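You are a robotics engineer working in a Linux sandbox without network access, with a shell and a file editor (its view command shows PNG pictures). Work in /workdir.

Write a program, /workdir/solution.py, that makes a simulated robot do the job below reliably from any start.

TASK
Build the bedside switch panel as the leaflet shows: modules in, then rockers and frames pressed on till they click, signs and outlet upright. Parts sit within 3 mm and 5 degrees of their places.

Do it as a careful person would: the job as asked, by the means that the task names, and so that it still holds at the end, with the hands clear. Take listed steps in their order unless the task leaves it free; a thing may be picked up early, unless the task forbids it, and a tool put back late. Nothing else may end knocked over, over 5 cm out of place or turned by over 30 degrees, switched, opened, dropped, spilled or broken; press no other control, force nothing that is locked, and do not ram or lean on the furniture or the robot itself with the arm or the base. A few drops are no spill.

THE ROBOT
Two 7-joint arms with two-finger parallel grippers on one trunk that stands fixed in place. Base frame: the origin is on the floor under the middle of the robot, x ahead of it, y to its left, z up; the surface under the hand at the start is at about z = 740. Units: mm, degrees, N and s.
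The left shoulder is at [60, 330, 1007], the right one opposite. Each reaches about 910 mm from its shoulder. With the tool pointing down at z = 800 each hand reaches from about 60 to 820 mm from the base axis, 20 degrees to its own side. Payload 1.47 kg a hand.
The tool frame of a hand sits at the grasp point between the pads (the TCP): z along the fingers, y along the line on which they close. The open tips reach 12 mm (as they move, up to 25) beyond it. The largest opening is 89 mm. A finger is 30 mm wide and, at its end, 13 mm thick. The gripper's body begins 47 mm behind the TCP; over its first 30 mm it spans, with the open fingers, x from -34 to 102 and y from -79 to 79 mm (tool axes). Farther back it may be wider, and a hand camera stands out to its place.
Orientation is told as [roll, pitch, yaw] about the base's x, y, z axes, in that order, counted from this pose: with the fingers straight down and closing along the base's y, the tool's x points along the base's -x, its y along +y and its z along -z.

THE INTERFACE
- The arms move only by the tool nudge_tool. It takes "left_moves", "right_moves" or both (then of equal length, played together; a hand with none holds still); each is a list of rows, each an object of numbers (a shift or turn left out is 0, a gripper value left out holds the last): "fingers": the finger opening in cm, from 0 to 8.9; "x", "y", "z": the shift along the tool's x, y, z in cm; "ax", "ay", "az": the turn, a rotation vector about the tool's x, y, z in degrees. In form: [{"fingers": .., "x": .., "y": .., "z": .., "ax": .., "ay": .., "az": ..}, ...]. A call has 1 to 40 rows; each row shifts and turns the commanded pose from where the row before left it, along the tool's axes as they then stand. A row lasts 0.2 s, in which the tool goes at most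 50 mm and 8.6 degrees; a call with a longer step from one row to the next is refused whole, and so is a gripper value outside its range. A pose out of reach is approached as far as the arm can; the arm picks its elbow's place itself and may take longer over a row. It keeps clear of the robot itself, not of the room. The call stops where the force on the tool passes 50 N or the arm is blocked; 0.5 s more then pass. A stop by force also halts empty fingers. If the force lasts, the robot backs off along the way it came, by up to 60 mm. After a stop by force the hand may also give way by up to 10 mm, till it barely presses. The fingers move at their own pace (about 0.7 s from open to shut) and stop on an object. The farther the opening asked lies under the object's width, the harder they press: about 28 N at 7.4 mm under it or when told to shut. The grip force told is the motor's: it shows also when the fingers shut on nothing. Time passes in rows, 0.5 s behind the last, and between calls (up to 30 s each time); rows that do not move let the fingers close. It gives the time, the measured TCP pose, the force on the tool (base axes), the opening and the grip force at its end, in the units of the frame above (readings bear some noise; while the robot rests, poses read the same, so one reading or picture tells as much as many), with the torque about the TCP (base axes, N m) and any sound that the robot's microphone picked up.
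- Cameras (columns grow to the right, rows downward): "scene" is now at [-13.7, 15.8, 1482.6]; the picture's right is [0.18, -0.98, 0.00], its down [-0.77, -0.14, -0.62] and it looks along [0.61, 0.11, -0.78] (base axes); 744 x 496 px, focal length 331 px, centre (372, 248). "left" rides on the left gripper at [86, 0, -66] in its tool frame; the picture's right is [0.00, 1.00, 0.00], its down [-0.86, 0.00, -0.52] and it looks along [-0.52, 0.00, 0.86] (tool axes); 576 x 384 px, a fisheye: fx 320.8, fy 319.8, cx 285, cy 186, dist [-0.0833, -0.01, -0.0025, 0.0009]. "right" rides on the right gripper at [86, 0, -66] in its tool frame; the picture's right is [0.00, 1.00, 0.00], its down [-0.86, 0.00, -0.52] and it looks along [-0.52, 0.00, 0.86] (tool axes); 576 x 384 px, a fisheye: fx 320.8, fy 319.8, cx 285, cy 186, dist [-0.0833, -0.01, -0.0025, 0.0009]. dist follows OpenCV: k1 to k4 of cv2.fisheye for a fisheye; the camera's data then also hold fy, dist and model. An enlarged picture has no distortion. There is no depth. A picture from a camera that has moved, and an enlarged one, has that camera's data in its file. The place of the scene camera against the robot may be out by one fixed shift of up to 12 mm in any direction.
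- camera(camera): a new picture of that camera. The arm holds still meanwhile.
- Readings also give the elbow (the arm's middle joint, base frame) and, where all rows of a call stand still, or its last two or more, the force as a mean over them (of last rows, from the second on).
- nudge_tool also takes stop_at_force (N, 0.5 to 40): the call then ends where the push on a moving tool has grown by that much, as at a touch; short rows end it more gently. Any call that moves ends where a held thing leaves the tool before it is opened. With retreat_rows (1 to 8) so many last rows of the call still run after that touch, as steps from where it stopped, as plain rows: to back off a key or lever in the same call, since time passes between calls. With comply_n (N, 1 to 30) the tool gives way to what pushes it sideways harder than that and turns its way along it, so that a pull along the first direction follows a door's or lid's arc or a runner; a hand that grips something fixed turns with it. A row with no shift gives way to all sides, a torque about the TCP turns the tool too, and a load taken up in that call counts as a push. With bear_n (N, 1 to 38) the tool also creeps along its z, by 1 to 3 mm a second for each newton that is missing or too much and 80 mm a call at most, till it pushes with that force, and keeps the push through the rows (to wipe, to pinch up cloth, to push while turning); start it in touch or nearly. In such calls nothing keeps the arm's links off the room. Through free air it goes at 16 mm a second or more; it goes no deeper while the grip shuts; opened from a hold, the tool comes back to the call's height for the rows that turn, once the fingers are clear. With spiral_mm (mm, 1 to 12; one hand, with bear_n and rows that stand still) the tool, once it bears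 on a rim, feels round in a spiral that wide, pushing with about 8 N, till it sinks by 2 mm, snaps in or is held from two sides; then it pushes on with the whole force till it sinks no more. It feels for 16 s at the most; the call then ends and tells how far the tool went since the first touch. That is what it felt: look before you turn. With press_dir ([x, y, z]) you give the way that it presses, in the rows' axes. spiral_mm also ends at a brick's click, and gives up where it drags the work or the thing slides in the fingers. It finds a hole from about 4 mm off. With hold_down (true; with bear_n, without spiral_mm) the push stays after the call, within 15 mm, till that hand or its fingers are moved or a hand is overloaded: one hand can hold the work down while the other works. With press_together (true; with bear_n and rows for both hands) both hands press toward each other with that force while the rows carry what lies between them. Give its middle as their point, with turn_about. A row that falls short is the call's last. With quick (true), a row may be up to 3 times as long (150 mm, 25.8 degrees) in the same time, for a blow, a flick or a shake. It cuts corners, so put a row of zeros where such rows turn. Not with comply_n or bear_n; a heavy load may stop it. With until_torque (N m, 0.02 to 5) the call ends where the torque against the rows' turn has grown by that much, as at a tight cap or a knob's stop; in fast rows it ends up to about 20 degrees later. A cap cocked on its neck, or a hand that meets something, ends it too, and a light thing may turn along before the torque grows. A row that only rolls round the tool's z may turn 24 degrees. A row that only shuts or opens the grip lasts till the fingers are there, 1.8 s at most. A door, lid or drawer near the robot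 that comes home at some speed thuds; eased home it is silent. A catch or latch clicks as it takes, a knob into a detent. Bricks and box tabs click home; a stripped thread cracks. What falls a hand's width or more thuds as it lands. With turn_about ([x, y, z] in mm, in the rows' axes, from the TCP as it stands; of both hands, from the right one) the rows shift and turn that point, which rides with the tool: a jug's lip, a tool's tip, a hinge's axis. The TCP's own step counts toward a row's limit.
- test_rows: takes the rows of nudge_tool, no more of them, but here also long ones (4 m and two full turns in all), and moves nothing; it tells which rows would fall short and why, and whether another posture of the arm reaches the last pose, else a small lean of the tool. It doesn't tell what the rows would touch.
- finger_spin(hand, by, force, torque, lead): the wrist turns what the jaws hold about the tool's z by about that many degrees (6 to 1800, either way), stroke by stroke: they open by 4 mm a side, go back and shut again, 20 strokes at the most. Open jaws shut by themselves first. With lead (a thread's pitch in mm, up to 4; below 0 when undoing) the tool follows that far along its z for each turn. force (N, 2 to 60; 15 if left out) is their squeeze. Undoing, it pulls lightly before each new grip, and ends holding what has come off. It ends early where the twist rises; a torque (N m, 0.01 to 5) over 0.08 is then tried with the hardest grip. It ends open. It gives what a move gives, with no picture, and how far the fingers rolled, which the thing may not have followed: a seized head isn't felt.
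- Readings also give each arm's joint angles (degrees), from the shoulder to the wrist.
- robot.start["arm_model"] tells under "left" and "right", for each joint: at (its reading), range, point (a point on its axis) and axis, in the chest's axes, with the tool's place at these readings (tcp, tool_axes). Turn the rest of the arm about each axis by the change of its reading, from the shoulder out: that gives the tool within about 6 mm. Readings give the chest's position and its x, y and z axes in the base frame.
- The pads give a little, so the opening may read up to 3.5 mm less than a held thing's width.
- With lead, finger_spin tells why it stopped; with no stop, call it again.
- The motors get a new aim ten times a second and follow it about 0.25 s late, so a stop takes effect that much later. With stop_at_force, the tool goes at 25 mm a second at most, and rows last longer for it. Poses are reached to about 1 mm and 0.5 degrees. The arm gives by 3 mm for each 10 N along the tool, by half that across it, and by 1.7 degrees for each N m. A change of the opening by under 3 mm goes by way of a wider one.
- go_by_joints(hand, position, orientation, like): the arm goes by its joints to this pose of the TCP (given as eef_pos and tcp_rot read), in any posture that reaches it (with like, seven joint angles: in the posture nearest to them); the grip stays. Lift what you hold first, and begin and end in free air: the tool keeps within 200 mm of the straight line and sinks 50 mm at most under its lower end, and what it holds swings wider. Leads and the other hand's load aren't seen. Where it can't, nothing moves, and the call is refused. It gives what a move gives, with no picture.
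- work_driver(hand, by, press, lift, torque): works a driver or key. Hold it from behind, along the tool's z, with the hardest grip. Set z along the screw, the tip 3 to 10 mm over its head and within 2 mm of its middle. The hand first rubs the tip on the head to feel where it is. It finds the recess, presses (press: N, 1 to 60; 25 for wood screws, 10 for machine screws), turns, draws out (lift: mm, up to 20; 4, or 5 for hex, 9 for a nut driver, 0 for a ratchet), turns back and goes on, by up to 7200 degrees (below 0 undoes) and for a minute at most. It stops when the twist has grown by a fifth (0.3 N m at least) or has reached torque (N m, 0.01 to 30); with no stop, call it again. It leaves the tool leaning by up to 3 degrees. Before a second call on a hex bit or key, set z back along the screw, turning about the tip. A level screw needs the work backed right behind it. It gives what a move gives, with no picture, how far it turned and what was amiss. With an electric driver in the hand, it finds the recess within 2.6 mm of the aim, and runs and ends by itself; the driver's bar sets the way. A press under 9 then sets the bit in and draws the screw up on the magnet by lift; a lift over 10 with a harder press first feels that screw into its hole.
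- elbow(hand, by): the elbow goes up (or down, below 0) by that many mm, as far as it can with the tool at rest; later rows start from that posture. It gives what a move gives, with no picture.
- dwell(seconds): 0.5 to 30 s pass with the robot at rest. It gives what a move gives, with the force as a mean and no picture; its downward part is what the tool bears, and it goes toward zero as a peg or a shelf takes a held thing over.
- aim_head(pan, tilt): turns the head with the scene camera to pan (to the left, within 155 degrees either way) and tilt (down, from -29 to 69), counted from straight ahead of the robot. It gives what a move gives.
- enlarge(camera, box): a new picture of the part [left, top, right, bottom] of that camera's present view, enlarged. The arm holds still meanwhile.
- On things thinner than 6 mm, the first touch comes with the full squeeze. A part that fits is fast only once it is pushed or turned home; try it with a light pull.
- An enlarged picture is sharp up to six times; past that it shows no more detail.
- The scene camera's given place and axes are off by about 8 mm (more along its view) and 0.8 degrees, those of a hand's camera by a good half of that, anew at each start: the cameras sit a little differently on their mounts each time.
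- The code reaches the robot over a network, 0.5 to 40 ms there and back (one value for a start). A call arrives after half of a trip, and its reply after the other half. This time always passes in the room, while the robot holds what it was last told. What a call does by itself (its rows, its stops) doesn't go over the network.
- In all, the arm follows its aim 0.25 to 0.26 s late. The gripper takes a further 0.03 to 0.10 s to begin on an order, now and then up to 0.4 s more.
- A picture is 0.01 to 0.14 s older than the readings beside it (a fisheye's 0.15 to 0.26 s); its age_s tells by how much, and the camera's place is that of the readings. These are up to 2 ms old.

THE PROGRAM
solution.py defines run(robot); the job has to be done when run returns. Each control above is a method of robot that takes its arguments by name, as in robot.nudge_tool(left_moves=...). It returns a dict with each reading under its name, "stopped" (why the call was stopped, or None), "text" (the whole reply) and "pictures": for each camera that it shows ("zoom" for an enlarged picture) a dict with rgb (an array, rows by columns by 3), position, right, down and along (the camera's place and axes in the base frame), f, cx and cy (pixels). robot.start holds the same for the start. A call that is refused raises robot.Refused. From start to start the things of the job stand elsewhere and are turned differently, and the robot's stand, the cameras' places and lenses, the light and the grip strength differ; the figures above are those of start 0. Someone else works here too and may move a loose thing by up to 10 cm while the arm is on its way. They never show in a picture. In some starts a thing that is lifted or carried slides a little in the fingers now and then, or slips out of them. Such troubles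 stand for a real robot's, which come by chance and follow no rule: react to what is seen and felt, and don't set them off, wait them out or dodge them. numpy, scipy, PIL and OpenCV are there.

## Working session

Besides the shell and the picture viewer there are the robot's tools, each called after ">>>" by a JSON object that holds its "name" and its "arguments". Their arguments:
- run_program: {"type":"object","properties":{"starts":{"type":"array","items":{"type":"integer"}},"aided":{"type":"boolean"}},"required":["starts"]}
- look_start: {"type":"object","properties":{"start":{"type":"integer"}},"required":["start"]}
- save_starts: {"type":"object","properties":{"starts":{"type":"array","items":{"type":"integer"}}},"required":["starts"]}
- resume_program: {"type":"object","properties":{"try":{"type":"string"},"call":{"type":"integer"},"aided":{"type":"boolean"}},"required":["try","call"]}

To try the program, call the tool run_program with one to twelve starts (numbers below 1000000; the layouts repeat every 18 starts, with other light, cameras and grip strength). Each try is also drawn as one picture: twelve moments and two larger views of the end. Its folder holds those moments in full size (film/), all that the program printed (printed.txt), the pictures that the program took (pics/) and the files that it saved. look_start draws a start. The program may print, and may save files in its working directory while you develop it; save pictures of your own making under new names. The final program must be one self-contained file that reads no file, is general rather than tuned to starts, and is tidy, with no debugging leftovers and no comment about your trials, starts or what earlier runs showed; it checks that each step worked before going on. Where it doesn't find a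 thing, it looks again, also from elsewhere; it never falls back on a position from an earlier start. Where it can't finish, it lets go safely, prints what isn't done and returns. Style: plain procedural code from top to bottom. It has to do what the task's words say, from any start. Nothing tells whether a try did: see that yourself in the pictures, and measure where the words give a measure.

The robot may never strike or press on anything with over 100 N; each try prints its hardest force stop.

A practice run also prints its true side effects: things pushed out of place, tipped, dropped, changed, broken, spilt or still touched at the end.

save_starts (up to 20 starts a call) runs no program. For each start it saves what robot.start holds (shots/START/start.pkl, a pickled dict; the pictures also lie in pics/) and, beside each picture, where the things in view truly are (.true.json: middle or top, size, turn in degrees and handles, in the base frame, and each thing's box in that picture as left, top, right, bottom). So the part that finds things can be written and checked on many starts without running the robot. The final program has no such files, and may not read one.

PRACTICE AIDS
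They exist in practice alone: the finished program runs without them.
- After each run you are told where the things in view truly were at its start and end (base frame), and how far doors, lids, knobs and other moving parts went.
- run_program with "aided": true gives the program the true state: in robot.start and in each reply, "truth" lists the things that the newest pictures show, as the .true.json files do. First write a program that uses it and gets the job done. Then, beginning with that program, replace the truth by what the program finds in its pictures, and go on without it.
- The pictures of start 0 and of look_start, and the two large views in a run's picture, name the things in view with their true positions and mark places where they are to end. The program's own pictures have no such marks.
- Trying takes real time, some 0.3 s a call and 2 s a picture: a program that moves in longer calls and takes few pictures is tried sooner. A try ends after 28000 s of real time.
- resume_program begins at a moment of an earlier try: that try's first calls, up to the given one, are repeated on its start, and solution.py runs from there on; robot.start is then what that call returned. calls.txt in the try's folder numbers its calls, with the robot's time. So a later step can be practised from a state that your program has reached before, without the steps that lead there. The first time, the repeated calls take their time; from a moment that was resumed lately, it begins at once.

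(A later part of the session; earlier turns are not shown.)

```bash
cd /workdir; cat src/05*.py src/06*.py
```

```text
# ---------------------------------------------------------------- the arms

SHOULDERS = {"left": np.array([60.0, 330, 1007]), "right": np.array([60.0, -330, 1007])}
SIDES = {"left": 1, "right": -1}
TOOL_DOWN = np.diag([-1.0, 1.0, -1.0])
WIDEST = 89.0
SQUEEZE = 7.5


def fingertip(opening):
    """How far the fingers reach beyond the TCP."""
    return float(np.interp(opening, (0, 20, 35, 50, 62, 75, 89), (24.5, 25.5, 24.8, 23, 20.7, 17.3, 12.3)))


def finger_blocks(narrow, wide):
    """The room that the fingers take at all openings between two."""
    end, middle, stroke = fingertip(narrow), (narrow + wide) / 4, (wide - narrow) / 2
    return np.array([one for side in (-1, 1) for one in (
        block(30, 13 + stroke, end - 42, end, 0, side * (middle + 6.5)),
        block(40, 26 + stroke, -60, end - 38, 0, side * (middle + 19)))])


def call(job, control, **arguments):
    reply = getattr(job.robot, control)(**arguments)
    job.readings.update(reply)
    job.clicks += "snap" in reply["text"] or "click" in reply["text"]
    return reply


def tool(job, hand):
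    """The measured pose of a tool, corrected by what is known of that arm's error."""
    axes = Rotation.from_euler("xyz", job.readings[hand + "_tcp_rot"], degrees=True).as_matrix()
    return job.bias[hand] @ pose(job.readings[hand + "_eef_pos"], axes @ TOOL_DOWN)


def opening_of(job, hand):
    return job.readings[hand + "_opening"]


def posture(hand, at):
    """A tool's tip away from straight down, and its roll: at 0 its camera is on the side away from the shoulder."""
    axis = np.cross(-Z, at[:3, 2])
    tip = axis / (length(axis) + 1e-9) * angle_between(-Z, at[:3, 2])
    return tip, wrapped(bearing(turn(-tip) @ at[:3, 0]) - bearing(at[:3, 3] - SHOULDERS[hand]))


def tool_pose(hand, place, roll, tip=(0, 0, 0)):
    return pose(place, turn(tip) @ turn(Z * (roll + bearing(place - SHOULDERS[hand]) + 180)) @ TOOL_DOWN)


def between(hand, start, end, count):
    """Poses at even steps along a straight line; the wrist turns the way that keeps it off its stops."""
    (first_tip, first_roll), (last_tip, last_roll) = posture(hand, start), posture(hand, end)
    return [tool_pose(hand, start[:3, 3] + share * (end - start)[:3, 3], first_roll + share * (last_roll - first_roll),
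                      first_tip + share * (last_tip - first_tip)) for share in np.linspace(0, 1, count + 1)]


def path(hand, start, end, step):
    """The poses after the start along a straight line, at steps short enough for rows."""
    count = max(1, math.ceil(length((end - start)[:3, 3]) / step))
    while True:
        poses = between(hand, start, end, count)
        largest = max(length(turn_vector(inverse(one) @ other)) for one, other in zip(poses, poses[1:]))
        if largest <= 8.4:
            return poses[1:]
        count = math.ceil(count * largest / 8.3)


def rows_along(poses):
    steps = [inverse(one) @ other for one, other in zip(poses, poses[1:])]
    return [dict(zip(("x", "y", "z", "ax", "ay", "az"), np.r_[step[:3, 3] / 10, turn_vector(step)].tolist()))
            for step in steps]


def glide(job, hand, *targets, step=45.0, opening=None, **options):
    """Takes a tool along straight lines through the targets. Gives the reply of the last call."""
    poses = [job.aim[hand]]
    for target in targets:
        poses += path(hand, poses[-1], target, step)
    rows = rows_along(poses)
    if opening is not None:
        rows[0]["fingers"] = min(opening, WIDEST) / 10
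    for first in range(0, len(rows), 40):
        reply = call(job, "nudge_tool", **{hand + "_moves": rows[first:first + 40]}, **options)
        if reply["stopped"] or "out of reach" in reply["text"]:
            job.aim[hand] = tool(job, hand)
            return reply
    job.aim[hand] = targets[-1]
    return reply


def go_by_joints(job, hand, target, like=None):
    """Goes to a pose in the posture nearest to a given one, else with the elbow up. Gives the reply, or None."""
    own, side = inverse(job.bias[hand]) @ target, SIDES[hand]
    angles = Rotation.from_matrix(own[:3, :3] @ TOOL_DOWN).as_euler("xyz", degrees=True)
    elbow_up = [-side * bearing(target[:3, 3] - SHOULDERS[hand]), 0, 0, 130, 0, 30, side * posture(hand, target)[1]]
    try:
        reply = call(job, "go_by_joints", hand=hand, position=own[:3, 3].tolist(), orientation=angles.tolist(),
                     like=like or elbow_up)
    except job.robot.Refused:
        return None
    job.aim[hand] = tool(job, hand) if reply["stopped"] else target
    return reply


def swing(job, hand, target):
    """Crosses free air by the joints, in stages short enough to keep near the straight line."""
    start = job.aim[hand]
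    count = math.ceil(max(length((target - start)[:3, 3]) / 230, angle_between(start[:3, 2], target[:3, 2]) / 25, 1))
    for stop in between(hand, start, target, count)[1:]:
        if (go_by_joints(job, hand, stop) or glide(job, hand, stop))["stopped"]:
            return


def settle(job, hand, target, within):
    """The last few millimetres to a pose in free air; by its joints the arm gets there more exactly."""
    aim = target
    for _ in range(4):
        if not go_by_joints(job, hand, aim, job.readings[hand + "_joint angles"]):
            glide(job, hand, aim, step=5)
        miss = (tool(job, hand) - target)[:3, 3] * (X + Y)
        if length(miss) < within:
            return
        aim = shifted(aim, -0.8 * np.clip(miss, -1.5, 1.5))


def set_fingers(job, hand, opening):
    call(job, "nudge_tool", **{hand + "_moves": [{"fingers": min(opening, WIDEST) / 10}]})


def bear(job, hand, force, rows=3, **options):
    """Pushes along the fingers with a force."""
    reply = call(job, "nudge_tool", **{hand + "_moves": [{}] * rows}, bear_n=force, **options)
    job.aim[hand] = tool(job, hand)
    return reply


def rest_pose(hand):
    return pose((200, 620 * SIDES[hand], 1060), turn(Z * -110 * SIDES[hand]) @ TOOL_DOWN)


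# ---------------------------------------------------------------- looking

HAND_CAMERA = pose((86, 0, -66), np.array([[0, -0.856, -0.517], [1, 0, 0], [0, -0.517, 0.856]]))
MAT_SHADE = 0.45


def hand_view(job, hand, spot, span=280):
    """An enlarged view from a hand, so many of its camera's pixels wide, as near about a spot as can be."""
    call(job, "dwell", seconds=0.5)
    camera = job.robot.start["pictures"][hand]
    ray = moved(inverse(tool(job, hand) @ HAND_CAMERA), spot)
    angle = math.radians(angle_between(ray, Z))
    radius = camera["f"] * angle * (1 + camera["dist"][0] * angle ** 2)
    middle = ray[:2] / (length(ray[:2]) + 1e-9) * radius + [camera["cx"], camera["cy"]]
    corner = np.clip(middle - span / 2, 0, np.array(camera["rgb"].shape[1::-1]) - span).astype(int)
    view = view_of(call(job, "enlarge", camera=hand, box=np.r_[corner, corner + span].tolist())["pictures"]["zoom"])
    view.eye, view.white = job.bias[hand] @ view.eye @ job.mount[hand], job.white[hand]
    opening = opening_of(job, hand) + 3
    view.screens = [(tool(job, hand), finger_blocks(opening, opening))]
    return view


def head_view(job):
    """A sharp view of the table, put together from enlarged tiles."""
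    whole = view_of(call(job, "camera", camera="scene")["pictures"]["scene"])
    size = np.array(whole.image.shape[1::-1])
    scope = project(whole, np.array([[170, -480, 740], [170, 560, 740], [880, -560, 740], [880, 660, 740], [1000, 0, 1030]]))
    low, high, tile = np.maximum(scope.min(0), 0), np.minimum(scope.max(0), size), size * whole.f / 1300
    lefts, tops = (np.linspace(low[k], high[k] - tile[k], math.ceil((high[k] - low[k]) / tile[k])) for k in (0, 1))
    boxes = [[int(left), int(top), int(left + tile[0]), int(top + tile[1])] for top in tops for left in lefts]
    view = stitched(whole, [view_of(call(job, "enlarge", camera="scene", box=box)["pictures"]["zoom"]) for box in boxes])
    view.eye, view.white = view.eye @ job.mount["scene"], job.white["scene"]
    return view


def rail_colour(view, panel):
    """The colour of the panel's rails, which are a neutral grey."""
    points = np.array([(x + step, y, 0) for x in BAYS for step in range(-30, 31, 10) for y in (-32, 32)])
    points = points[in_sight(view, PANEL, panel, points)]
    return np.nanmedian(sample(view.image, project(view, moved(panel, points))[None])[0], 0)


def sight_panel(view, guess):
    """The panel's pose in a hand's view, from a guess that may be some centimetres off; and how well it agrees."""
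    maps = evidence(from_above(view, guess[:3, 3], (170, 280)))
    fits = []
    for rise in (0, 7, -7, 14, -14, 21, -21, 28, -28):
        at = sweep(maps, PANEL, [guess @ pose(Z * rise, turn(Z * yaw)) for yaw in np.arange(-6, 6.1, 1.5)], 42)[0][1]
        for radii in ((6, 4, 3, 2), (1.5, 1, 0.7)):
            at = fit(PANEL, at, [view], radii, (6, 6, 10, 1, 1, 3))
        fits.append((at, agreement(view, PANEL, at, 1.0)))
        if fits[-1][1] > 0.9:
            break
    return max(fits, key=lambda one: one[1])


def calibrate(job, hand):
    """Finds from four views of the panel how a hand's camera sits. Gives the panel's pose as that arm reads it."""
    marks = corners(block(120, 90, 0, 0, -60 * SIDES[hand]))[::2]
    guess, sightings, whites = job.panel, [], []
    for roll, tilt in ((90, 0), (0, 35), (0, -12), (-90, 0)):
        spot = moved(guess, marks.mean(0))
        camera = tool_pose(hand, spot, roll) @ pose(axes=turn(Y * tilt)) @ pose((0, 0, -110))
        swing(job, hand, camera)
        view = hand_view(job, hand, spot, 320)
        at, share = sight_panel(view, guess)
        if share > 0.7:
            guess = levelled(at, at[2, 3])
            sightings.append((view.eye, moved(inverse(view.eye) @ at, marks)))
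            whites.append(rail_colour(view, at))
    if len(sightings) < 3:
        return None

    def misses(values):
        mount, panel = pose(values[:3], turn(values[3:6])), guess @ pose(values[6:9], turn(Z * values[9]))
        apart = [moved(eye @ mount, seen) - moved(panel, marks) for eye, seen in sightings]
        return np.r_[np.ravel(apart) / 1.4, values[:3] / (15, 15, 25), values[3:6] / 0.6]

    values = least_squares(misses, np.zeros(10)).x
    job.mount[hand] = job.mount[hand] @ pose(values[:3], turn(values[3:6]))
    job.white[hand] = np.median(whites, 0)
    return guess @ pose(values[6:9], turn(Z * values[9]))


def panel_from_afar(view):
    """The panel's pose in a view of the head, or None."""
    at, score = rough_panel(view)
    for radii in ((8, 6, 4, 3), (2, 1.5, 1)):
        at = fit(PANEL, at, [view], radii, (10, 10, 12, 1, 1, 4))
    return at if score > 500 else None


def find_mat(view, panel):
    guess = panel @ pose((0, 82, MAT_TOP - PANEL_TOP))
    maps = evidence(from_above(view, guess[:3, 3], (330, 560)))
    at = sweep(maps, MAT, [guess @ pose(axes=turn(Z * yaw)) for yaw in np.arange(-12, 12.1, 0.5)], 110)[0][1]
    return fit(MAT, at, [view], (3, 2, 1.5), (4, 4, 0.01, 0.01, 0.01, 1))


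def assembly(job):
    """The panel with what is in it, as a thing to look for; the parts have some play and count for less."""
    pieces = [(PANEL, np.zeros(3), 1)] + [(SHAPES[seat.kind], seat.at[:3, 3], 0.3) for seat in job.done]
    return Record(points=np.concatenate([one.points + place for one, place, _ in pieces]),
                  ways=np.concatenate([one.ways for one, _, _ in pieces]),
                  shares=np.concatenate([one.shares * weight for one, _, weight in pieces]),
                  blocks=np.concatenate([one.blocks + place for one, place, _ in pieces]))


def sight_seat(job, view, seat):
    """A seat's pose by a hand's view of the panel around it, or None if the panel is not there."""
    thing, anchor = assembly(job), pose(seat.at[:3, 3] * X)
    best, most = None, 0.45
    for shift in ((0, 0), (4, 0), (-4, 0), (0, 4), (0, -4)):
        at = fit(thing, job.panel @ pose((*shift, 0)), [view], (4, 3, 2, 1.2, 0.8, 0.5), (4, 4, 2, 0.3, 0.3, 1), anchor)
        share = agreement(view, thing, at, 0.7)
        if share > most:
            best, most = at, share
        if most > 0.7:
            break
    job.note = most  # DEBUG
    if best is None:
        return None
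    sight = moved(best, anchor[:3, 3]) - view.eye[:3, 3]
    place = shifted(best, sight * np.clip(PANEL_TOP - view.eye[2, 3] - sight[2], -1.5, 1.5) / sight[2]) @ seat.at
    place = levelled(place, place[2, 3])
    job.panel = levelled(place @ inverse(seat.at), PANEL_TOP)
    return place


def sight_held(view, thing, guess):
    """The pose of a part between the fingers, where it may have slid or lie the other way round; or None.

    One view tells depth poorly, so the part is taken to hang as low as guessed unless much speaks against it."""
    middle = pose(thing.middle)
    maps = evidence(from_above(view, moved(guess, thing.middle), 85), True)
    best, most = None, 0.2
    for spin, sunk in itertools.product((0, 180) if thing.family in ("rocker", "outlet") else (0,), (0, 3, 8)):
        level = guess @ middle @ pose(Z * -sunk, turn(Z * spin))
        poses = [level @ pose(axes=turn(Y * tip) @ turn(Z * skew)) @ inverse(middle)
                 for tip in range(-30, 31, 10) for skew in (-5, 0, 5)]
        for start in [level @ inverse(middle)] + [at for _, at in sweep(maps, thing, poses, 14)[:2]]:
            at = fit(thing, start, [view], (3, 2, 1.2, 0.8, 0.5), (3, 1.5, 2 if sunk else 0.15, 1, 3, 2), middle)
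            along, across, _ = np.abs(moved(inverse(guess) @ at, thing.middle))
            toll = angle_between(at[:3, 2], guess[:3, 2]) / 200 + 0.18 * ramp(along, 1, 4) + 0.12 * (sunk > 0)
            quality = worth(maps, thing, at)[1] - toll
            if quality > most + 0.02 and across < 3 and agreement(view, thing, at, 0.7) > 0.6:
                best, most = at, quality
    view.note = most  # DEBUG
    return best


def loose_things(job, but=None):
    return [(part.at, SHAPES[part.kind].hull) for part in job.loose if part is not but]


def known_things(job, but=None):
    return [(job.panel, [PANEL_BODY])] + seated(job) + loose_things(job, but)


def due_kinds(job):
    return [seat.kind for step in LEAFLET_STEPS for seat in step if not is_done(job, seat)]


def missing_kinds(job):
    kinds, surplus = due_kinds(job), []
    for part in job.loose:
        (kinds.remove if part.kind in kinds else surplus.append)(part.kind)
    for kind in surplus:
        strike_off(kinds, kind)
    return kinds


def is_done(job, seat):
    return any(one is seat for one in job.done)


def look_alikes(job, part):
    """The kinds, of those still to be put in, for which a part may have been taken from afar or from behind."""
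    family = SHAPES[part.kind].family
    return [kind for kind in SHAPES if kind in due_kinds(job) and kind != part.kind and SHAPES[kind].family == family]


def face_up(part):
    return part.at[2, 2] > 0.7


def beyond_doubt(found):
    return found.quality > 0.35 and found.agreement > 0.82


def inspect(job, hand, part):
    """Measures a part, and its neighbours, from close by. Gives the best fit for it."""
    spot = moved(part.at, SHAPES[part.kind].middle)
    view = hand_view(job, hand, spot, 340 if part.fallen else 280)
    fingers = view.screens
    for other in job.loose:
        place = moved(other.at, SHAPES[other.kind].middle)
        pixel = project(view, place)
        if other is not part and not other.sure and length(place - spot) < 100 and 50 < pixel.min() and pixel.max() < 500:
            view.screens = fingers + known_things(job, other)
            found = locate(job, [other.kind], view, place, 10, [other.at])
            if beyond_doubt(found):
                other.at, other.sure = found.at, True
    twins = look_alikes(job, part)
    tries = [] if part.fallen else [([part.kind] + (twins if face_up(part) else []), spot, 14), ([part.kind] + twins, spot, 15)]
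    for level in (MAT_TOP, PANEL_TOP) if inside(job.panel, PANEL_BODY, spot, 80) else (MAT_TOP,):
        tries.append(([part.kind], np.r_[spot[:2], level + SHAPES[part.kind].middle[2]], 80))
    fits = []
    for kinds, middle, reach in tries:
        if middle[2] > PANEL_TOP - 10 and inside(job.panel, PANEL_BODY, middle, reach):
            view.screens, view.backdrops = fingers + loose_things(job, part), []
            panel = fit(assembly(job), job.panel, [view], (3, 2, 1.2, 0.8), (2, 2, 2, 0.2, 0.2, 0.5))
            view.backdrops = [(panel, assembly(job))]
        else:
            view.screens, view.backdrops = fingers + known_things(job, part), []
        fits.append(locate(job, kinds, view, middle, reach, [part.at], reach > 14))
        if beyond_doubt(fits[-1]) and reach < 80:
            return fits[-1]
    return max(fits, key=lambda found: found.worth)


def loose_part(found):
    return Record(kind=found.kind, at=found.at, sure=False, fallen=False, failures=[])


def take_stock(job, view, fallen):
    """Adds the missing parts that a wide view shows to those that are known. Gives spots worth a closer look."""
    points = moved(job.mat, np.array(list(itertools.product(range(-370, 371, 20), range(-140, 141, 20), [0]))))
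    shade = np.nanmedian(np.r_[sample(view.image, project(view, points)[None])[0, :, 1], view.white[1] - MAT_SHADE])
    view.white = view.white + shade + MAT_SHADE - view.white[1]
    view.screens += known_things(job)
    parts, doubts = survey(job, view, missing_kinds(job), fallen)
    job.loose += [loose_part(found) for found in parts]
    families = {SHAPES[kind].family for kind in missing_kinds(job)}
    return [moved(found.at, SHAPES[found.kind].middle) for found in sorted(doubts, key=lambda found: -found.quality)
            if found.quality > 0.15 and SHAPES[found.kind].family in families]
```

```bash
cd /workdir; cat src/07*.py
```

```text
# ---------------------------------------------------------------- planning grips

PALM = np.array([block(72, 162, -77, -44), block(38, 40, -86, -44, 86), block(120, 112, -200, -85, -8),
                 block(130, 130, -310, -200)])
TABLE_BODY = block(4000, 4000, 0, TABLE_TOP)
TILTS = (-28, -14, 0, 14, 28, 42, 55)


def gaps(poses, blocks, things):
    """For each pose of the blocks, how far they keep from the things; below 0 they overlap."""
    result = np.full(len(poses), np.inf)
    middles, halves = blocks.mean(1), np.ptp(blocks, axis=1) / 2
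    for at, others in things:
        others = np.asarray(others)
        relative = inverse(at) @ poses
        own = relative[:, :3, :3].transpose(0, 2, 1)
        crossed = np.cross(np.eye(3)[:, None], own[:, None]).reshape(-1, 9, 3) + 1e-7
        normals = np.concatenate([np.broadcast_to(np.eye(3), own.shape), own, crossed / length(crossed)[..., None]], 1)
        normals = normals.transpose(0, 2, 1)
        apart = ((middles @ own + relative[:, None, :3, 3]) @ normals)[:, :, None] - (others.mean(1) @ normals)[:, None]
        spans = (halves @ np.abs(own @ normals))[:, :, None] + (np.ptp(others, axis=1) / 2 @ np.abs(normals))[:, None]
        result = np.minimum(result, (np.abs(apart) - spans).max(3).min((1, 2)))
    return result


def seated(job):
    return [(job.panel @ seat.at, SHAPES[seat.kind].hull) for seat in job.done]


def surroundings(job, part):
    """What a hand has to keep off while it handles a part, and spots on the mat with the room around them."""
    scene = Record(things=loose_things(job, part) + job.blocked + [(job.leaflet, [LEAFLET_BODY + [[-3, 0, 0], [3, 3, 3]]])],
                   panel=[(job.panel, [PANEL_BODY])] + seated(job),
                   floors=[(np.eye(4), [TABLE_BODY]), (job.mat, [MAT_BODY + [[-2, -2, 0], [2, 2, 0]]])], stands={})
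    grid = moved(job.mat, np.array(list(itertools.product(range(-348, 349, 12), range(-120, 121, 12), [2]))))
    room = gaps(np.array([pose(spot) for spot in grid]), block(0, 0, 0, 0)[None], scene.things + scene.panel)
    chosen = []
    for k in np.argsort(length(grid - job.panel[:3, 3]) / 1000 - np.minimum(room, 60)):
        if room[k] > 18 and (length(grid[chosen] - grid[k]) > 35).all():
            chosen.append(k)
    scene.spots, scene.room = grid[chosen], room[chosen]
    return scene


def clearance(scene, poses, width, opening, on_panel=False):
    """For each pose of a hand that closes on a width: how far it keeps from the things, and from the floors."""
    fingers = finger_blocks(width, opening)
    things, floors = (scene.things, scene.floors + scene.panel) if on_panel else (scene.things + scene.panel, scene.floors)
    middle, spread = poses[:, :3, 3].mean(0), np.ptp(poses[:, :2, 3], axis=0).max()

    def near(reach):
        return [(at, blocks) for at, blocks in things if length(at[:2, 3] - middle[:2]) < reach + spread + np.abs(blocks).max()]

    return (np.minimum(gaps(poses, fingers, near(110)), gaps(poses, PALM, near(230) + floors)),
            gaps(poses, fingers, floors))


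def reach_left(hand, poses):
    """For each tool pose, how much farther the arm could stretch; below 0 it or its wrist cannot get there."""
    fingers, outward = poses[:, :3, 2], (poses[:, :3, 3] - SHOULDERS[hand]) * [1, 1, 0]
    distance = length(outward)
    outward = outward / distance[:, None]
    lean_out, lean_aside = (fingers * outward).sum(1), np.cross(outward, fingers)[:, 2]
    back = fingers * lean_out[:, None] - outward
    wrist = poses[:, :3, 3] - 247 * fingers + 76 * back / length(back)[:, None] - SHOULDERS[hand]
    stretch = np.maximum(length(wrist), length(wrist + Z * 85))
    rolled = (poses[:, :3, 0] * outward).sum(1) < -0.85 * length(poses[:, :2, 0])
    awkward = rolled | (np.abs(lean_aside) > np.where(lean_out > 0.4, 0.35, 0.55)) | (lean_out < -0.55)
    return np.where(awkward, -1, np.minimum(643 - stretch, distance - 170 - 300 * np.maximum(lean_out, 0)))


def ease(job, hand, poses):
    """How comfortable tool poses are for an arm; minus infinity for those that it cannot take."""
    left = reach_left(hand, poses)
    for at in job.out_of_reach[hand]:
        left[(length((poses - at)[:, :2, 3]) < 25) & ((poses[:, :3, :3] * at[:3, :3]).sum((1, 2)) > 2.8)] = -1
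    return np.where(left > 0, ramp(left, 0, 60) + 0.5 * (hand == job.hand), -np.inf)


def twist(job, hand, poses):
    """A toll on turning a hand far from how it stands."""
    return 0.4 * (1 - poses[:, :3, 0] @ job.aim[hand][:3, 0])


def on_panel(job, part):
    return bool(inside(job.panel, PANEL_BODY, moved(part.at, SHAPES[part.kind].middle)))


def straight_plans(job, scene, part, seat, margin):
    """Ways to take a part by its ends, square, and carry it straight to its seat; the best first."""
    thing = SHAPES[part.kind]
    if angle_between(part.at[:3, 2], Z) > 20:
        return []
    handle = thing.handles[0][0]
    width = np.ptp(handle[:, 1])
    choices = np.array(list(itertools.product((0,) if seat.offset else (0, -3, 3), (1.4, 2.9), (0, 180))))
    grips = np.array([pose((seat.offset + shift, 0, handle[0, 2] + rise + fingertip(width)), turn(Z * roll) @ TOOL_DOWN)
                      for shift, rise, roll in choices])
    ends = job.panel @ seat.at @ grips
    found = []
    for spin, play in itertools.product((0, 180) if thing.family in ("module", "frame") else (0,), (12, 7)):
        at, opening = part.at @ pose(axes=turn(Z * spin)), min(width + play, WIDEST)
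        beside, below = clearance(scene, at @ grips, width, opening, on_panel(job, part))
        merits = 2 * ramp(beside, 0, 5) + play / 10 - np.abs(choices[:, 0]) / 4 - choices[:, 1]
        for hand in SIDES:
            rolls = np.array([[posture(hand, one)[1] for one in poses] for poses in (at @ grips, ends)])
            totals = merits + ease(job, hand, at @ grips) + ease(job, hand, ends) - twist(job, hand, at @ grips)
            totals -= np.abs(rolls[0] - rolls[1]) / 200 + ramp(np.abs(rolls).max(0), 115, 150)
            totals = np.where((beside > margin) & (below > 0.4), totals, -np.inf)
            best = totals.argmax()
            found.append(Record(merit=totals[best], hand=hand, grip=at @ grips[best], held=inverse(grips[best]),
                                width=width, opening=opening, slim=False, end=ends[best], rest=None))
    return best_first(found)


def best_first(plans):
    return sorted((plan for plan in plans if np.isfinite(plan.merit)), key=lambda plan: -plan.merit)


def upper_side(at):
    """The axis of a part, with its sign, that points up the most."""
    axis = np.abs(at[2, :3]).argmax()
    return np.eye(3)[axis] * np.sign(at[2, axis])


def holds(job, scene, part, margin):
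    """Sets of like ways to take hold of a part: for each handle, side and tilt, the tool poses and their merits."""
    thing = SHAPES[part.kind]
    its_floor = [(pose(Z * (lowest(thing, part.at) - TABLE_TOP)), [TABLE_BODY])]
    sideways = (-4, 0, 4) if thing.family == "frame" else range(-14, 15, 2)
    shifts = np.array([(x, 0, z) for x in sideways for z in (-12, -8, -5, -3, -1.2, 3)])
    for (handle, axis), side, skew in itertools.product(thing.handles, (1, -1), (0,) if margin > 2 else (0, -12, 12)):
        across, size = side * part.at[:3, axis], np.ptp(handle, axis=0)
        if abs(across[2]) > 0.68:
            continue
        ahead = np.cross(across, -Z) / length(across[:2])
        upright = pose(moved(part.at, handle.mean(0)), np.array([ahead, across, np.cross(ahead, across)]).T @ turn(X * skew))
        counts = np.where(np.arange(3) == axis, 1, np.ceil(size)).astype(int)
        face = moved(part.at, handle[0] + (np.indices(counts).reshape(3, -1).T + 0.5) / counts * size)
        face += across * size[axis] / 2 * np.sign(across @ upright[:3, 2]) * -1
        bottom = moved(inverse(upright), face)[:, 2].max() + 0.5
        width, opening = size[axis], min(size[axis] + 10, WIDEST)
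        for tilt in TILTS:
            poses = np.tile(upright @ pose(axes=turn(Y * tilt)), (len(shifts), 1, 1))
            tips = moved(upright, shifts + Z * (bottom - 15 * abs(math.sin(math.radians(tilt)))))
            poses[:, :3, 3] = tips - poses[0, :3, 2] * fingertip(width)
            local = (face - tips[:, None]) @ poses[0, :3, :3]
            areas = ((np.abs(local[..., 0]) < 15) & (np.abs(local[..., 2] + 17) < 17)).mean(1) * size.prod() / width
            use = (areas > 30) & (np.maximum(*(reach_left(hand, poses) for hand in SIDES)) > 0)
            if not use.any():
                continue
            poses, areas = poses[use], areas[use]
            beside, below = clearance(scene, poses, width, opening, on_panel(job, part))
            below = np.minimum(below, gaps(poses, finger_blocks(width, width), its_floor))
            merits = 3 * np.sqrt(ramp(areas, 20, 140)) + 2 * ramp(beside, 0, 6) + ramp(below, 0, 5)
            merits -= np.abs(shifts[use, 0]) / 30 + steepness(tilt) + (opening - width < 6) + abs(across[2]) + abs(skew) / 12
            use = (beside > margin) & (below > 0.8)
            if use.any():
                yield Record(poses=poses[use], merits=merits[use], areas=areas[use], width=width, opening=opening)


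def steepness(tilt):
    return max(tilt, -2 * tilt) ** 2 / 3000


def set_downs(thing, held, up):
    """Tilts of the tool at which a held part, when let go, settles with a side up; each with a toll."""
    toward = held[:3, :3] @ up
    if abs(toward[1]) > 0.3:
        return []
    exact = math.degrees(math.atan2(toward[0], -toward[2]))
    size = np.ptp(thing.corners, axis=0)
    tipping = math.degrees(math.atan2(np.abs(np.cross(held[1, :3], up)) @ size - 2.6, np.abs(up) @ size))
    tilts = [(exact + share * tipping, 2 * abs(share)) for share in (0, -0.3, 0.3, -0.55, 0.55)]
    return [(tilt, toll + steepness(tilt)) for tilt, toll in tilts if TILTS[0] - 2 < tilt < TILTS[-1] + 2]


def hang(thing, helds, width, tilt):
    """For each hold, with the tool at a tilt: how far the part hangs under the TCP, and under the fingers."""
    tilted = pose(axes=TOOL_DOWN @ turn(Y * tilt))
    rows = (tilted @ helds)[..., 2, :]
    bottom = (rows[..., :3] @ thing.corners.T).min(-1) + rows[..., 3]
    return -bottom, moved(tilted, corners(finger_blocks(width, width)))[:, 2].min() - bottom


def regrips(job, scene, part, margin, shift):
    """Ways to take a part and set it down more nearly face up or, if a shift will do, just elsewhere; best first."""
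    thing, now = SHAPES[part.kind], upper_side(part.at)
    ups = [up for up in np.concatenate([np.eye(3), -np.eye(3)]) if up @ Z > now @ Z or shift and up @ now > 0]
    found = []
    for hold in holds(job, scene, part, margin) if ups else ():
        helds = np.linalg.inv(hold.poses) @ part.at
        for up, hand in itertools.product(ups, SIDES):
            for tilt, toll in set_downs(thing, helds[0], up):
                free = hang(thing, helds, hold.width, tilt)[1]
                merits = hold.merits + ramp(free, -2, 4) + ease(job, hand, hold.poses) - twist(job, hand, hold.poses)
                merits = np.where(free > -2, merits, -np.inf)
                best = merits.argmax()
                found.append(Record(merit=merits[best] - toll + 10 * (up @ Z), hand=hand, grip=hold.poses[best],
                                    held=helds[best], width=hold.width, opening=hold.opening,
                                    slim=hold.areas[best] < 60, tilt=tilt, up=up))
    return best_first(found)


def put_downs(job, scene, part, seat, plan):
    """The plan of a regrip, completed in turn by each place on the mat where it can end; the best first."""
    thing, hand, goal = SHAPES[part.kind], plan.hand, (job.panel @ seat.at)[:3, 3]
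    rolls = np.arange(-135, 136, 15)
    if hand not in scene.stands:
        scene.stands[hand] = np.array([[tool_pose(hand, spot, roll) for roll in rolls] for spot in scene.spots])
    ends = scene.stands[hand] @ pose(axes=turn(Y * plan.tilt))
    ends[..., :3, 3] -= ends[..., :3, :3] @ moved(plan.held, thing.middle)
    under_tcp, under_fingers = hang(thing, plan.held, plan.width, plan.tilt)
    ends[..., 2, 3] = MAT_TOP + under_tcp - min(under_fingers, 0)
    outward = {one: (scene.spots - SHOULDERS[one])[:, :2] for one in SIDES}
    merits = 2 * ramp(scene.room, 20, 60) - (length(scene.spots - part.at[:3, 3]) + length(scene.spots - goal)) / 400
    merits = merits[:, None] + ease(job, hand, ends.reshape(-1, 4, 4)).reshape(-1, len(rolls)) - np.abs(rolls) / 200
    if plan.up @ Z > 0:
        takers = [length(outward[one]) for one in SIDES if length((goal - SHOULDERS[one])[:2]) < 710]
        merits += 10 * ramp(np.min(takers or [length(outward[hand])], 0), 715, 670)[:, None]
    else:
        leaning = scene.stands[hand][:, len(rolls) // 2] @ pose(Z * -14, turn(Y * TILTS[-1])) @ pose(Z * -24)
        merits += (3 * (gaps(leaning, PALM, scene.things + scene.panel) > 3) + 2 * ramp(length(outward[hand]), 640, 560))[:, None]
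        hinges = (ends @ plan.held)[..., :2, 0 if plan.up @ Y else 1]
        merits -= 5 * np.abs((hinges * outward[hand][:, None]).sum(2)) / length(outward[hand])[:, None]
    order = [k for k in np.argsort(-merits.ravel())[:120] if np.isfinite(merits.flat[k])]
    if order:
        ends, merits = ends.reshape(-1, 4, 4)[order], merits.ravel()[order]
        room = np.minimum(clearance(scene, ends, plan.width, plan.opening)[0],
                          gaps(ends @ plan.held, thing.hull, scene.things + scene.panel) - 3)
        for k in np.argsort(-merits - 2 * ramp(room, 4, 14)):
            if room[k] > 4:
                yield Record(**{**vars(plan), "end": ends[k], "rest": come_to_rest(thing, ends[k] @ plan.held, plan.up)})


def come_to_rest(thing, at, up):
    """The pose in which a part ends that is let go on one edge and falls flat, with a side up."""
    axis = np.cross(at[:3, :3] @ up, Z)
    points = moved(at, thing.corners)
    edge = points[points[:, 2].argmin()]
    fall = turn(axis / (length(axis) + 1e-9) * angle_between(at[:3, :3] @ up, Z))
    rest = pose(edge, fall) @ pose(-edge) @ at
    return shifted(rest, Z * (MAT_TOP - lowest(thing, rest)))


def detours(job, scene, part, seat, margin, shift):
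    """Ways to take a part to a spot on the mat from where it can go on to its seat; the best first."""
    dead_ends = []
    for regrip in regrips(job, scene, part, margin, shift)[:40 if shift else 6]:
        fresh = (plan for plan in put_downs(job, scene, part, seat, regrip)
                 if not any(alike(plan.rest, other, 30, 40) for other in dead_ends))
        for plan in itertools.islice(fresh, 3):
            later = Record(kind=part.kind, at=plan.rest)
            if straight_plans(job, scene, later, seat, 2.5) or any(detours(job, scene, later, seat, 2.5, False)):
                yield plan
                break
            dead_ends.append(plan.rest)
        if len(dead_ends) > (20 if shift else 3):
            return


def choose_plan(job, part, seat, only_aside=False):
    """The best next step for a part, with as much room around the fingers as can be had; None if there is none."""
    scene = surroundings(job, part)
    for margin in (2.5, 0.5, -1.5):
        straight = [] if only_aside else straight_plans(job, scene, part, seat, margin)
        for plan in itertools.chain(straight, detours(job, scene, part, seat, margin, True)):
            if sum(alike(plan.grip, grip, 8, 12) for grip in part.failures) < 2:
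                return plan
    return None
```

```bash
cd /workdir; cat src/08*.py src/09*.py
```

```text
# ---------------------------------------------------------------- handling

CARRY_HEIGHT = 816.0
NOTHING = np.zeros((0, 3))


def overhang(at, load=NOTHING):
    """How far the fingers, or the corners of what they hold, hang under the TCP."""
    return -(np.concatenate([corners(finger_blocks(50, 50)), load]) @ at[2, :3]).min()


def raised(at, height):
    return shifted(at, Z * max(height - at[2, 3], 0))


def route(job, hand, start, target, height):
    """Poses by which a tool crosses from over one pose to over another, clear of the leaflet.

    If it is much tilted at an end it crosses higher, since the arm then changes its posture and dips."""
    steep = max(start[2, 2], target[2, 2]) > -0.85
    first, last = (raised(at, height + 60 * steep) for at in (start, target))
    leaflet, back = [(job.leaflet, [LEAFLET_BODY])], -100 * job.mat[:3, 1]
    wanted = min(gaps(np.array([first, last]), PALM, leaflet).min() - 2, 25)
    for stops in ([], [shifted(first, back)], [shifted(last, back)], [shifted(first, back), shifted(last, back)]):
        way = [first, *stops, last]
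        if gaps(np.concatenate([path(hand, *leg, 30) for leg in zip(way, way[1:])]), PALM, leaflet).min() > wanted:
            break
    return way


def holding(job, hand, width):
    return abs(opening_of(job, hand) - width) < 3.6


def travel(job, hand, target, load=NOTHING):
    """Takes a tool, open or with a load, to a pose or as near over it as is safe. Tells whether it got there."""
    width = opening_of(job, hand) if len(load) else WIDEST
    for _ in range(3):
        height = CARRY_HEIGHT + max(overhang(job.aim[hand], load), overhang(target, load))
        first, *way = route(job, hand, job.aim[hand], target, height)
        if not alike(first, job.aim[hand], 3, 1):
            glide(job, hand, first, step=25)
        if not len(load) and opening_of(job, hand) < WIDEST - 3:
            set_fingers(job, hand, WIDEST)
        for stop in way:
            if holding(job, hand, width):
                swing(job, hand, stop)
        end = raised(target, height)
        if holding(job, hand, width) and end[2, 3] < way[-1][2, 3] - 1 and alike(tool(job, hand), way[-1], 30, 10):
            glide(job, hand, end, step=25)
        if not holding(job, hand, width):
            return False
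        if alike(tool(job, hand), end, 5, 3):
            return True
    job.out_of_reach[hand].append(target)
    return False


def lower(job, hand, target, step=5.0, force=6.0):
    """Goes down to a pose, or till the tool meets something. Gives the height that is left."""
    glide(job, hand, target, step=step, stop_at_force=force)
    return tool(job, hand)[2, 3] - target[2, 3]


def rise(job, hand, height, step=15.0):
    """Straight up. After a push the aim of the arm lies deeper than the tool, so it may take a second go."""
    goal = tool(job, hand)[2, 3] + height
    for _ in range(3):
        job.aim[hand] = tool(job, hand)
        if goal - job.aim[hand][2, 3] > 4:
            glide(job, hand, shifted(job.aim[hand], Z * (goal - job.aim[hand][2, 3])), step=step)


def rest(job):
    if job.hand:
        travel(job, job.hand, rest_pose(job.hand))
        job.hand = None


def take_over(job, hand):
    if job.hand != hand:
        rest(job)
        job.hand = hand


def over_grip(plan):
    """Where a hand waits to look at the part that it is about to take: drawn back, and with its camera not low."""
    tilt = math.degrees(math.asin(plan.grip[2, 0]))
    tips = plan.grip @ pose(Z * 20, turn(Y * -min(tilt, 0)))
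    return shifted(tips @ pose(Z * -105), Z * 85 * (1 - math.cos(math.radians(max(tilt, 0)))))


def overlook(job, spot, distance, roll=0):
    """A hand and a pose for it from which its camera looks down on a spot."""
    def merit(hand, at, tilt):
        room = gaps(at[None], PALM, [(job.leaflet, [LEAFLET_BODY])])[0]
        return (max(ease(job, hand, at[None])[0], -9) - 9 * (room < 15) - abs(tilt - 20) / 50
                - length(spot - SHOULDERS[hand]) / 1000 - abs(posture(hand, at)[1] - roll) / 60)

    choices = [(hand, tool_pose(hand, spot, own_roll) @ pose(axes=turn(Y * tilt)) @ pose(Z * -distance), tilt)
               for hand in SIDES for tilt in (20, 5, 35) for own_roll in (roll, roll - 60, roll + 60)]
    return max(choices, key=lambda one: merit(*one))[:2]


def forget(job, part):
    job.loose = [one for one in job.loose if one is not part]


def is_known(job, part):
    return any(one is part for one in job.loose)


def examine(job, part, plan=None):
    """Measures a part from where a plan starts and, in doubt, from other sides. Forgets it if it is not there."""
    start, hint = part.at, None
    for roll in (0, 45, -45):
        spot = moved(part.at, SHAPES[part.kind].middle)
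        hand, hover = (plan.hand, over_grip(plan)) if plan and not roll else overlook(job, spot, 130, roll)
        take_over(job, hand)
        travel(job, hand, hover)
        found = inspect(job, hand, part)
        likely = found.quality > 0.3 and found.quality + found.agreement > 1.05
        if beyond_doubt(found) or likely and hint and alike(found.at, hint.at, 3, 8):
            part.kind, part.at, part.sure, part.fallen = found.kind, found.at, True, False
            return True
        if likely:
            hint, part.at = found, found.at
        elif roll and not hint:
            break
    job.phantoms += [] if part.sure else [(part.kind, start)]
    forget(job, part)
    return False


def take(job, part, plan):
    """Grips a part as planned. Gives its pose in the tool's frame, or None with the hand clear again."""
    hand, grip = plan.hand, plan.grip
    clear = max(PANEL_TOP + 14 - grip[2, 3] + overhang(grip), 18)
    glide(job, hand, shifted(grip, Z * (clear + 8)), opening=plan.opening)
    settle(job, hand, shifted(grip, Z * clear), 1.2)
    if plan.opening - plan.width < 6 and lower(job, hand, shifted(grip, Z * 17)) < 3:
        settle(job, hand, shifted(grip, Z * 15), 0.5)
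    if plan.slim:
        lower(job, hand, shifted(grip, Z * 3))
        lower(job, hand, shifted(grip, Z * -3), 1.0, 4.0)
        glide(job, hand, shifted(job.aim[hand], Z * 1.5))
    else:
        lower(job, hand, grip)
    if tool(job, hand)[2, 3] - grip[2, 3] < 3.5:
        set_fingers(job, hand, plan.width - SQUEEZE)
        if holding(job, hand, plan.width):
            held = inverse(tool(job, hand)) @ grip @ plan.held
            held[1, 3] = plan.held[1, 3]
            return held
        set_fingers(job, hand, plan.opening)
    rise(job, hand, 40)
    part.failures.append(grip)
    return None


def mark_dropped(job, hand, part):
    """Notes that a part has left the fingers, and looks where it landed."""
    below = moved(tool(job, hand), Z * 20)
    part.at = levelled(pose(below), ground(job, below))
    part.fallen = True
    print("A", part.kind, "slipped out of the fingers.")
    examine(job, part)


def put_down(job, part, seat, plan):
    """Sets a held part down on the mat, where planned or, if something is in the way, elsewhere."""
    thing, hand = SHAPES[part.kind], plan.hand
    for attempt in range(4):
        arrived = travel(job, hand, plan.end, moved(plan.held, thing.corners))
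        left = lower(job, hand, shifted(plan.end, Z * 6)) + 6 if arrived else math.inf
        if left < 8:
            lower(job, hand, shifted(plan.end, Z * -6), 2.0, 4.0)
        if not holding(job, hand, plan.width):
            return mark_dropped(job, hand, part)
        if left < 8 or attempt == 3:
            break
        job.blocked.append((plan.rest, thing.hull))
        plan = next(put_downs(job, surroundings(job, part), part, seat, plan), plan)
    set_fingers(job, hand, plan.opening + 4 * (plan.opening < 80))
    part.at, part.failures = plan.rest, []
    rise(job, hand, 35)


def line_up(job, hand, part, seat, plan):
    """Brings a held part just over its seat by sight. Gives the seat's pose, or None if the part cannot go in so."""
    thing = SHAPES[part.kind]
    for look in range(4):
        guess = tool(job, hand) @ plan.held
        view = hand_view(job, hand, moved(guess, thing.middle), 340 if thing.family == "frame" else 280)
        at = sight_held(view, thing, guess)
        if at is None and not seat_doubted(job, seat):
            job.unseen.append(seat)
            return None
        at = guess if at is None else at
        plan.held = inverse(tool(job, hand)) @ at
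        view.screens.append((at, thing.hull))
        place = sight_seat(job, view, seat)
        if place is None:
            job.panel_lost = True
            return None
        fingers = corners(finger_blocks(plan.width, plan.width)[::2])
        tips = moved(inverse(plan.held), fingers[fingers[:, 2] > 0])
        crowded = seat.offset and tips[:, 0].mean() * np.sign(seat.offset) < abs(seat.offset) - 4
        if at[:3, 0] @ place[:3, 0] < 0 or crowded or tips[:, 2].min() + seat.at[2, 3] < -1.5:
            return None
        miss = inverse(place) @ at
        job.miss = miss  # DEBUG
        if length(miss[:2, 3]) < 0.3 + 0.2 * look and miss[2, 3] < seat.guided + 3.2 and length(turn_vector(miss)) < 1.5:
            break
        target = place @ pose(Z * (seat.guided + 2)) @ inverse(plan.held)
        aside = shifted(target, place[:3, 0] * np.sign(seat.offset) * 2.5 * (thing.family == "rocker"))
        if miss[2, 3] > seat.guided + 10:
            glide(job, hand, shifted(aside, Z * 20))
            if lower(job, hand, shifted(aside, Z * 4)) > 3:
                return None
        if miss[2, 3] > seat.guided + 3 and not alike(aside, target, 1, 1):
            settle(job, hand, aside, 1.0)
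        settle(job, hand, target, 0.35)
        if not holding(job, hand, plan.width):
            return None
    return place


def seat_doubted(job, seat):
    return any(one is seat for one in job.unseen)


def press_home(job, hand, part, seat, plan, place):
    """Lowers a lined-up part into its seat, feeling for it if need be. Tells whether it got home."""
    must_click, clicks = SHAPES[part.kind].family in ("rocker", "frame"), job.clicks
    home = place @ inverse(plan.held)

    def gap():
        return (tool(job, hand) - home)[2, 3]

    def is_home():
        return job.clicks > clicks if must_click else gap() < 3.5

    def sink():
        lower(job, hand, shifted(job.aim[hand], Z * (-gap() - 2.5)), 1.5 if must_click else 2.5)

    sink()
    for force, options in ((6, {}), (8, {"spiral_mm": 2.5}), (14, {})):
        before = gap()
        if not is_home() and holding(job, hand, plan.width):
            bear(job, hand, force, **options)
            if not is_home() and 2 < gap() < before - 2.5:
                sink()
    drag = (tool(job, hand) - home)[:3, 3] * (X + Y)
    if is_home() and length(drag) > 2.5:
        job.panel = shifted(job.panel, drag)
    return is_home()


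def sits_well(job, hand, seat):
    """Whether a hand's view shows a module at its place in the panel."""
    thing = SHAPES[seat.kind]
    view = hand_view(job, hand, moved(job.panel @ seat.at, thing.middle + Z * 10))
    fingers, view.screens = view.screens, view.screens + [(job.panel @ seat.at, thing.hull)]
    place = sight_seat(job, view, seat)
    if place is None:
        return False
    view.screens = fingers + [(place @ inverse(seat.at), assembly(job).blocks)]
    at = fit(thing, place, [view], (2, 1.2, 0.8, 0.5), (1, 1, 2, 1, 1, 1), pose(Z * 30))
    job.miss, job.note = inverse(place) @ at, agreement(view, thing, at, 0.7)  # DEBUG
    return alike(at @ pose(Z * 30), place @ pose(Z * 30), 2.2, 4) and agreement(view, thing, at, 0.7) > 0.55


def check_seat(job, seat):
    """Looks, in doubt from other sides too, whether a module that was let go sits in its seat."""
    for roll in (0, 70, -70):
        if roll:
            hand, hover = overlook(job, (job.panel @ seat.at)[:3, 3] + Z * 30, 90, roll)
            take_over(job, hand)
            travel(job, hand, hover)
        if sits_well(job, job.hand, seat):
            return True
    return False


def put_in(job, part, seat, plan):
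    """Takes a held part to its seat and puts it in; if that fails, the part is set down on the mat."""
    thing, hand = SHAPES[part.kind], plan.hand
    if travel(job, hand, job.panel @ seat.at @ inverse(plan.held), moved(plan.held, thing.corners)):
        for _ in range(3):
            place = line_up(job, hand, part, seat, plan) if holding(job, hand, plan.width) else None
            if place is None:
                break
            over = job.aim[hand]
            if press_home(job, hand, part, seat, plan, place):
                set_fingers(job, hand, plan.width + 12)
                rise(job, hand, 14, 7)
                rise(job, hand, 32)
                if thing.family in ("rocker", "frame") or check_seat(job, seat):
                    forget(job, part)
                    job.done.append(seat)
                else:
                    part.at, part.fallen = job.panel @ seat.at, True
                return
            rise(job, hand, max(over[2, 3] + 3 - tool(job, hand)[2, 3], 6), 4)
    if not holding(job, hand, plan.width):
        return mark_dropped(job, hand, part)
    part.failures.append(plan.grip)
    plan.up, plan.tilt = Z, min(set_downs(thing, plan.held, Z) or [(0, 0)], key=lambda one: one[1])[0]
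    back = Record(**{**vars(plan), "end": plan.grip, "rest": part.at})
    put_down(job, part, seat, next(put_downs(job, surroundings(job, part), part, seat, plan), back))


# ---------------------------------------------------------------- the job

def get_bearings(job):
    """Finds the panel, calibrates the cameras on it, and finds the mat, the leaflet and the parts."""
    call(job, "aim_head", pan=5, tilt=55)
    view = head_view(job)
    seen = panel_from_afar(view)
    if seen is None:
        return False
    job.panel = levelled(seen, PANEL_TOP)
    for hand in SIDES:
        own = calibrate(job, hand)
        swing(job, hand, rest_pose(hand))
        if own is None or hand != "left" and not alike(own, job.panel, 14, 1.5):
            return False
        job.panel = levelled(own, PANEL_TOP) if hand == "left" else job.panel
        change = job.panel @ inverse(own)
        job.bias[hand], job.aim[hand] = change @ job.bias[hand], change @ job.aim[hand]
    eye = job.panel @ inverse(seen) @ view.eye
    job.mount["scene"], view.eye = job.mount["scene"] @ inverse(view.eye) @ eye, eye
    view.white = job.white["scene"] = rail_colour(view, job.panel)
    job.mat = find_mat(view, job.panel)
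    job.leaflet = find_leaflet(view, job.mat)[0]
    search(job, lambda: not missing_kinds(job), view, False)
    return True


def overview(job):
    """A view from the head with the arms at rest; it also tells where the panel is if that has been lost."""
    rest(job)
    view = head_view(job)
    seen = panel_from_afar(view)
    if seen is not None and (job.panel_lost or not alike(seen, job.panel, 12, 3)):
        job.panel, job.panel_lost = levelled(seen, PANEL_TOP), False
    return view


def search(job, content, view, fallen=True):
    """Takes stock from a view of the head and then, till content, from the hands over place after place."""
    leads = take_stock(job, view, fallen)[:3]
    tour = [(-330, -80), (-380, 170), (-130, 170), (-80, -80), (80, -80), (330, -80), (380, 170), (130, 170)]
    seen = []
    for spot in leads + list(moved(job.mat, np.c_[tour, np.zeros(len(tour))])):
        if not content() and all(length(spot - other) > 70 for other in seen):
            seen.append(spot)
            hand, target = overlook(job, spot, 230)
            take_over(job, hand)
            if travel(job, hand, target):
                take_stock(job, hand_view(job, hand, spot, 384), True)


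def candidate(job, seat):
    """The part to fetch for a seat: parts and seats of a kind are paired from left to right."""
    def leftward(at):
        return moved(inverse(job.panel), at[:3, 3])[0]

    parts = sorted((part for part in job.loose if part.kind == seat.kind), key=lambda part: leftward(part.at))
    if not parts:
        kinds = [part.kind for part in job.loose]
        return next((part for part in job.loose if seat.kind in look_alikes(job, part) and not (part.sure and face_up(part))
                     and kinds.count(part.kind) > due_kinds(job).count(part.kind)), None)
    before = sum(one.kind == seat.kind and one.at[0, 3] < seat.at[0, 3] and not is_done(job, one)
                 for step in LEAFLET_STEPS for one in step)
    return parts[min(before, len(parts) - 1)]


def find_part(job, seat):
    """Gives a part for a seat. If none is known, it is looked for on the table and then on the panel."""
    if candidate(job, seat) is None:
        search(job, lambda: candidate(job, seat), overview(job))
    for bay in sorted(BAYS, key=lambda x: abs(x - seat.at[0, 3])):
        if candidate(job, seat) is None:
            job.loose.append(Record(kind=seat.kind, at=job.panel @ pose(X * bay), sure=False, fallen=True, failures=[]))
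            examine(job, job.loose[-1])
    return candidate(job, seat)


def approach(job, part, seat, only_aside=False):
    """Takes a hand over a part, measures it, and gives the plan for it; None if it is gone or cannot be taken."""
    kind = part.kind
    plan = None if part.fallen else choose_plan(job, part, seat, only_aside)
    for look in range(4):
        if not examine(job, part, plan) or part.kind != kind:
            return None
        plan = choose_plan(job, part, seat, only_aside)
        if plan is None or plan.hand == job.hand and alike(over_grip(plan), job.aim[job.hand], 45, 35):
            return plan
        if plan.hand == job.hand and look > 0 and travel(job, plan.hand, over_grip(plan)):
            return plan
    return None


def make_room(job, part):
    """Moves the nearest neighbour of a part that cannot be taken."""
    for other in sorted(job.loose, key=lambda one: length((one.at - part.at)[:3, 3]))[1:3]:
        seat = next(seat for step in LEAFLET_STEPS for seat in step if seat.kind == other.kind)
        job.blocked.append((pose(part.at[:3, 3]), [block(130, 130, -30, -10)]))
        plan = approach(job, other, seat, True)
        if plan:
            plan.held = take(job, other, plan)
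            if plan.held is not None:
                return put_down(job, other, seat, plan)


def fill(job, seat):
    """Fetches a part for a seat and puts it in, by way of the mat where it has to be gripped anew."""
    part = None
    for _ in range(10):
        if job.panel_lost:
            overview(job)
        if not is_known(job, part) or part.kind != seat.kind:
            part = find_part(job, seat)
        if part is None:
            return
        kind, plan = part.kind, approach(job, part, seat)
        if kind != seat.kind and face_up(part):
            continue
        if plan:
            plan.held = take(job, part, plan)
            if plan.held is not None:
                (put_in if plan.rest is None else put_down)(job, part, seat, plan)
        elif is_known(job, part) and part.kind == kind:
            make_room(job, part)
            part.failures = []
        if is_done(job, seat):
            return


def is_next(job, seat, step):
    """Whether a seat is empty, and no empty one beside it has to be filled first."""
    first = [one for one in step if seat.offset and not one.offset and abs(one.at[0, 3] - seat.at[0, 3]) < 35]
    return not is_done(job, seat) and all(is_done(job, one) for one in first)


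def run(robot):
    job = Record(robot=robot, readings=dict(robot.start), clicks=0, hand=None, aim={}, loose=[], done=[], blocked=[],
                 bias={hand: np.eye(4) for hand in SIDES}, mount={name: np.eye(4) for name in (*SIDES, "scene")},
                 white={name: np.zeros(3) for name in (*SIDES, "scene")}, panel_lost=False, phantoms=[], unseen=[],
                 out_of_reach={hand: [] for hand in SIDES})
    for hand in SIDES:
        job.aim[hand] = tool(job, hand)
        go_by_joints(job, hand, rest_pose(hand)) or swing(job, hand, rest_pose(hand))
    if not any(get_bearings(job) for _ in range(3)):
        print("Not done: the panel was not found, so nothing was put in.")
        return
    for step in LEAFLET_STEPS:
        for seat in step + step:
            if is_next(job, seat, step):
                fill(job, seat)
        if not all(is_done(job, seat) for seat in step):
            break
    rest(job)
    print("Not done: " + ", ".join(due_kinds(job)) + "." if due_kinds(job) else "The panel is built.")
```

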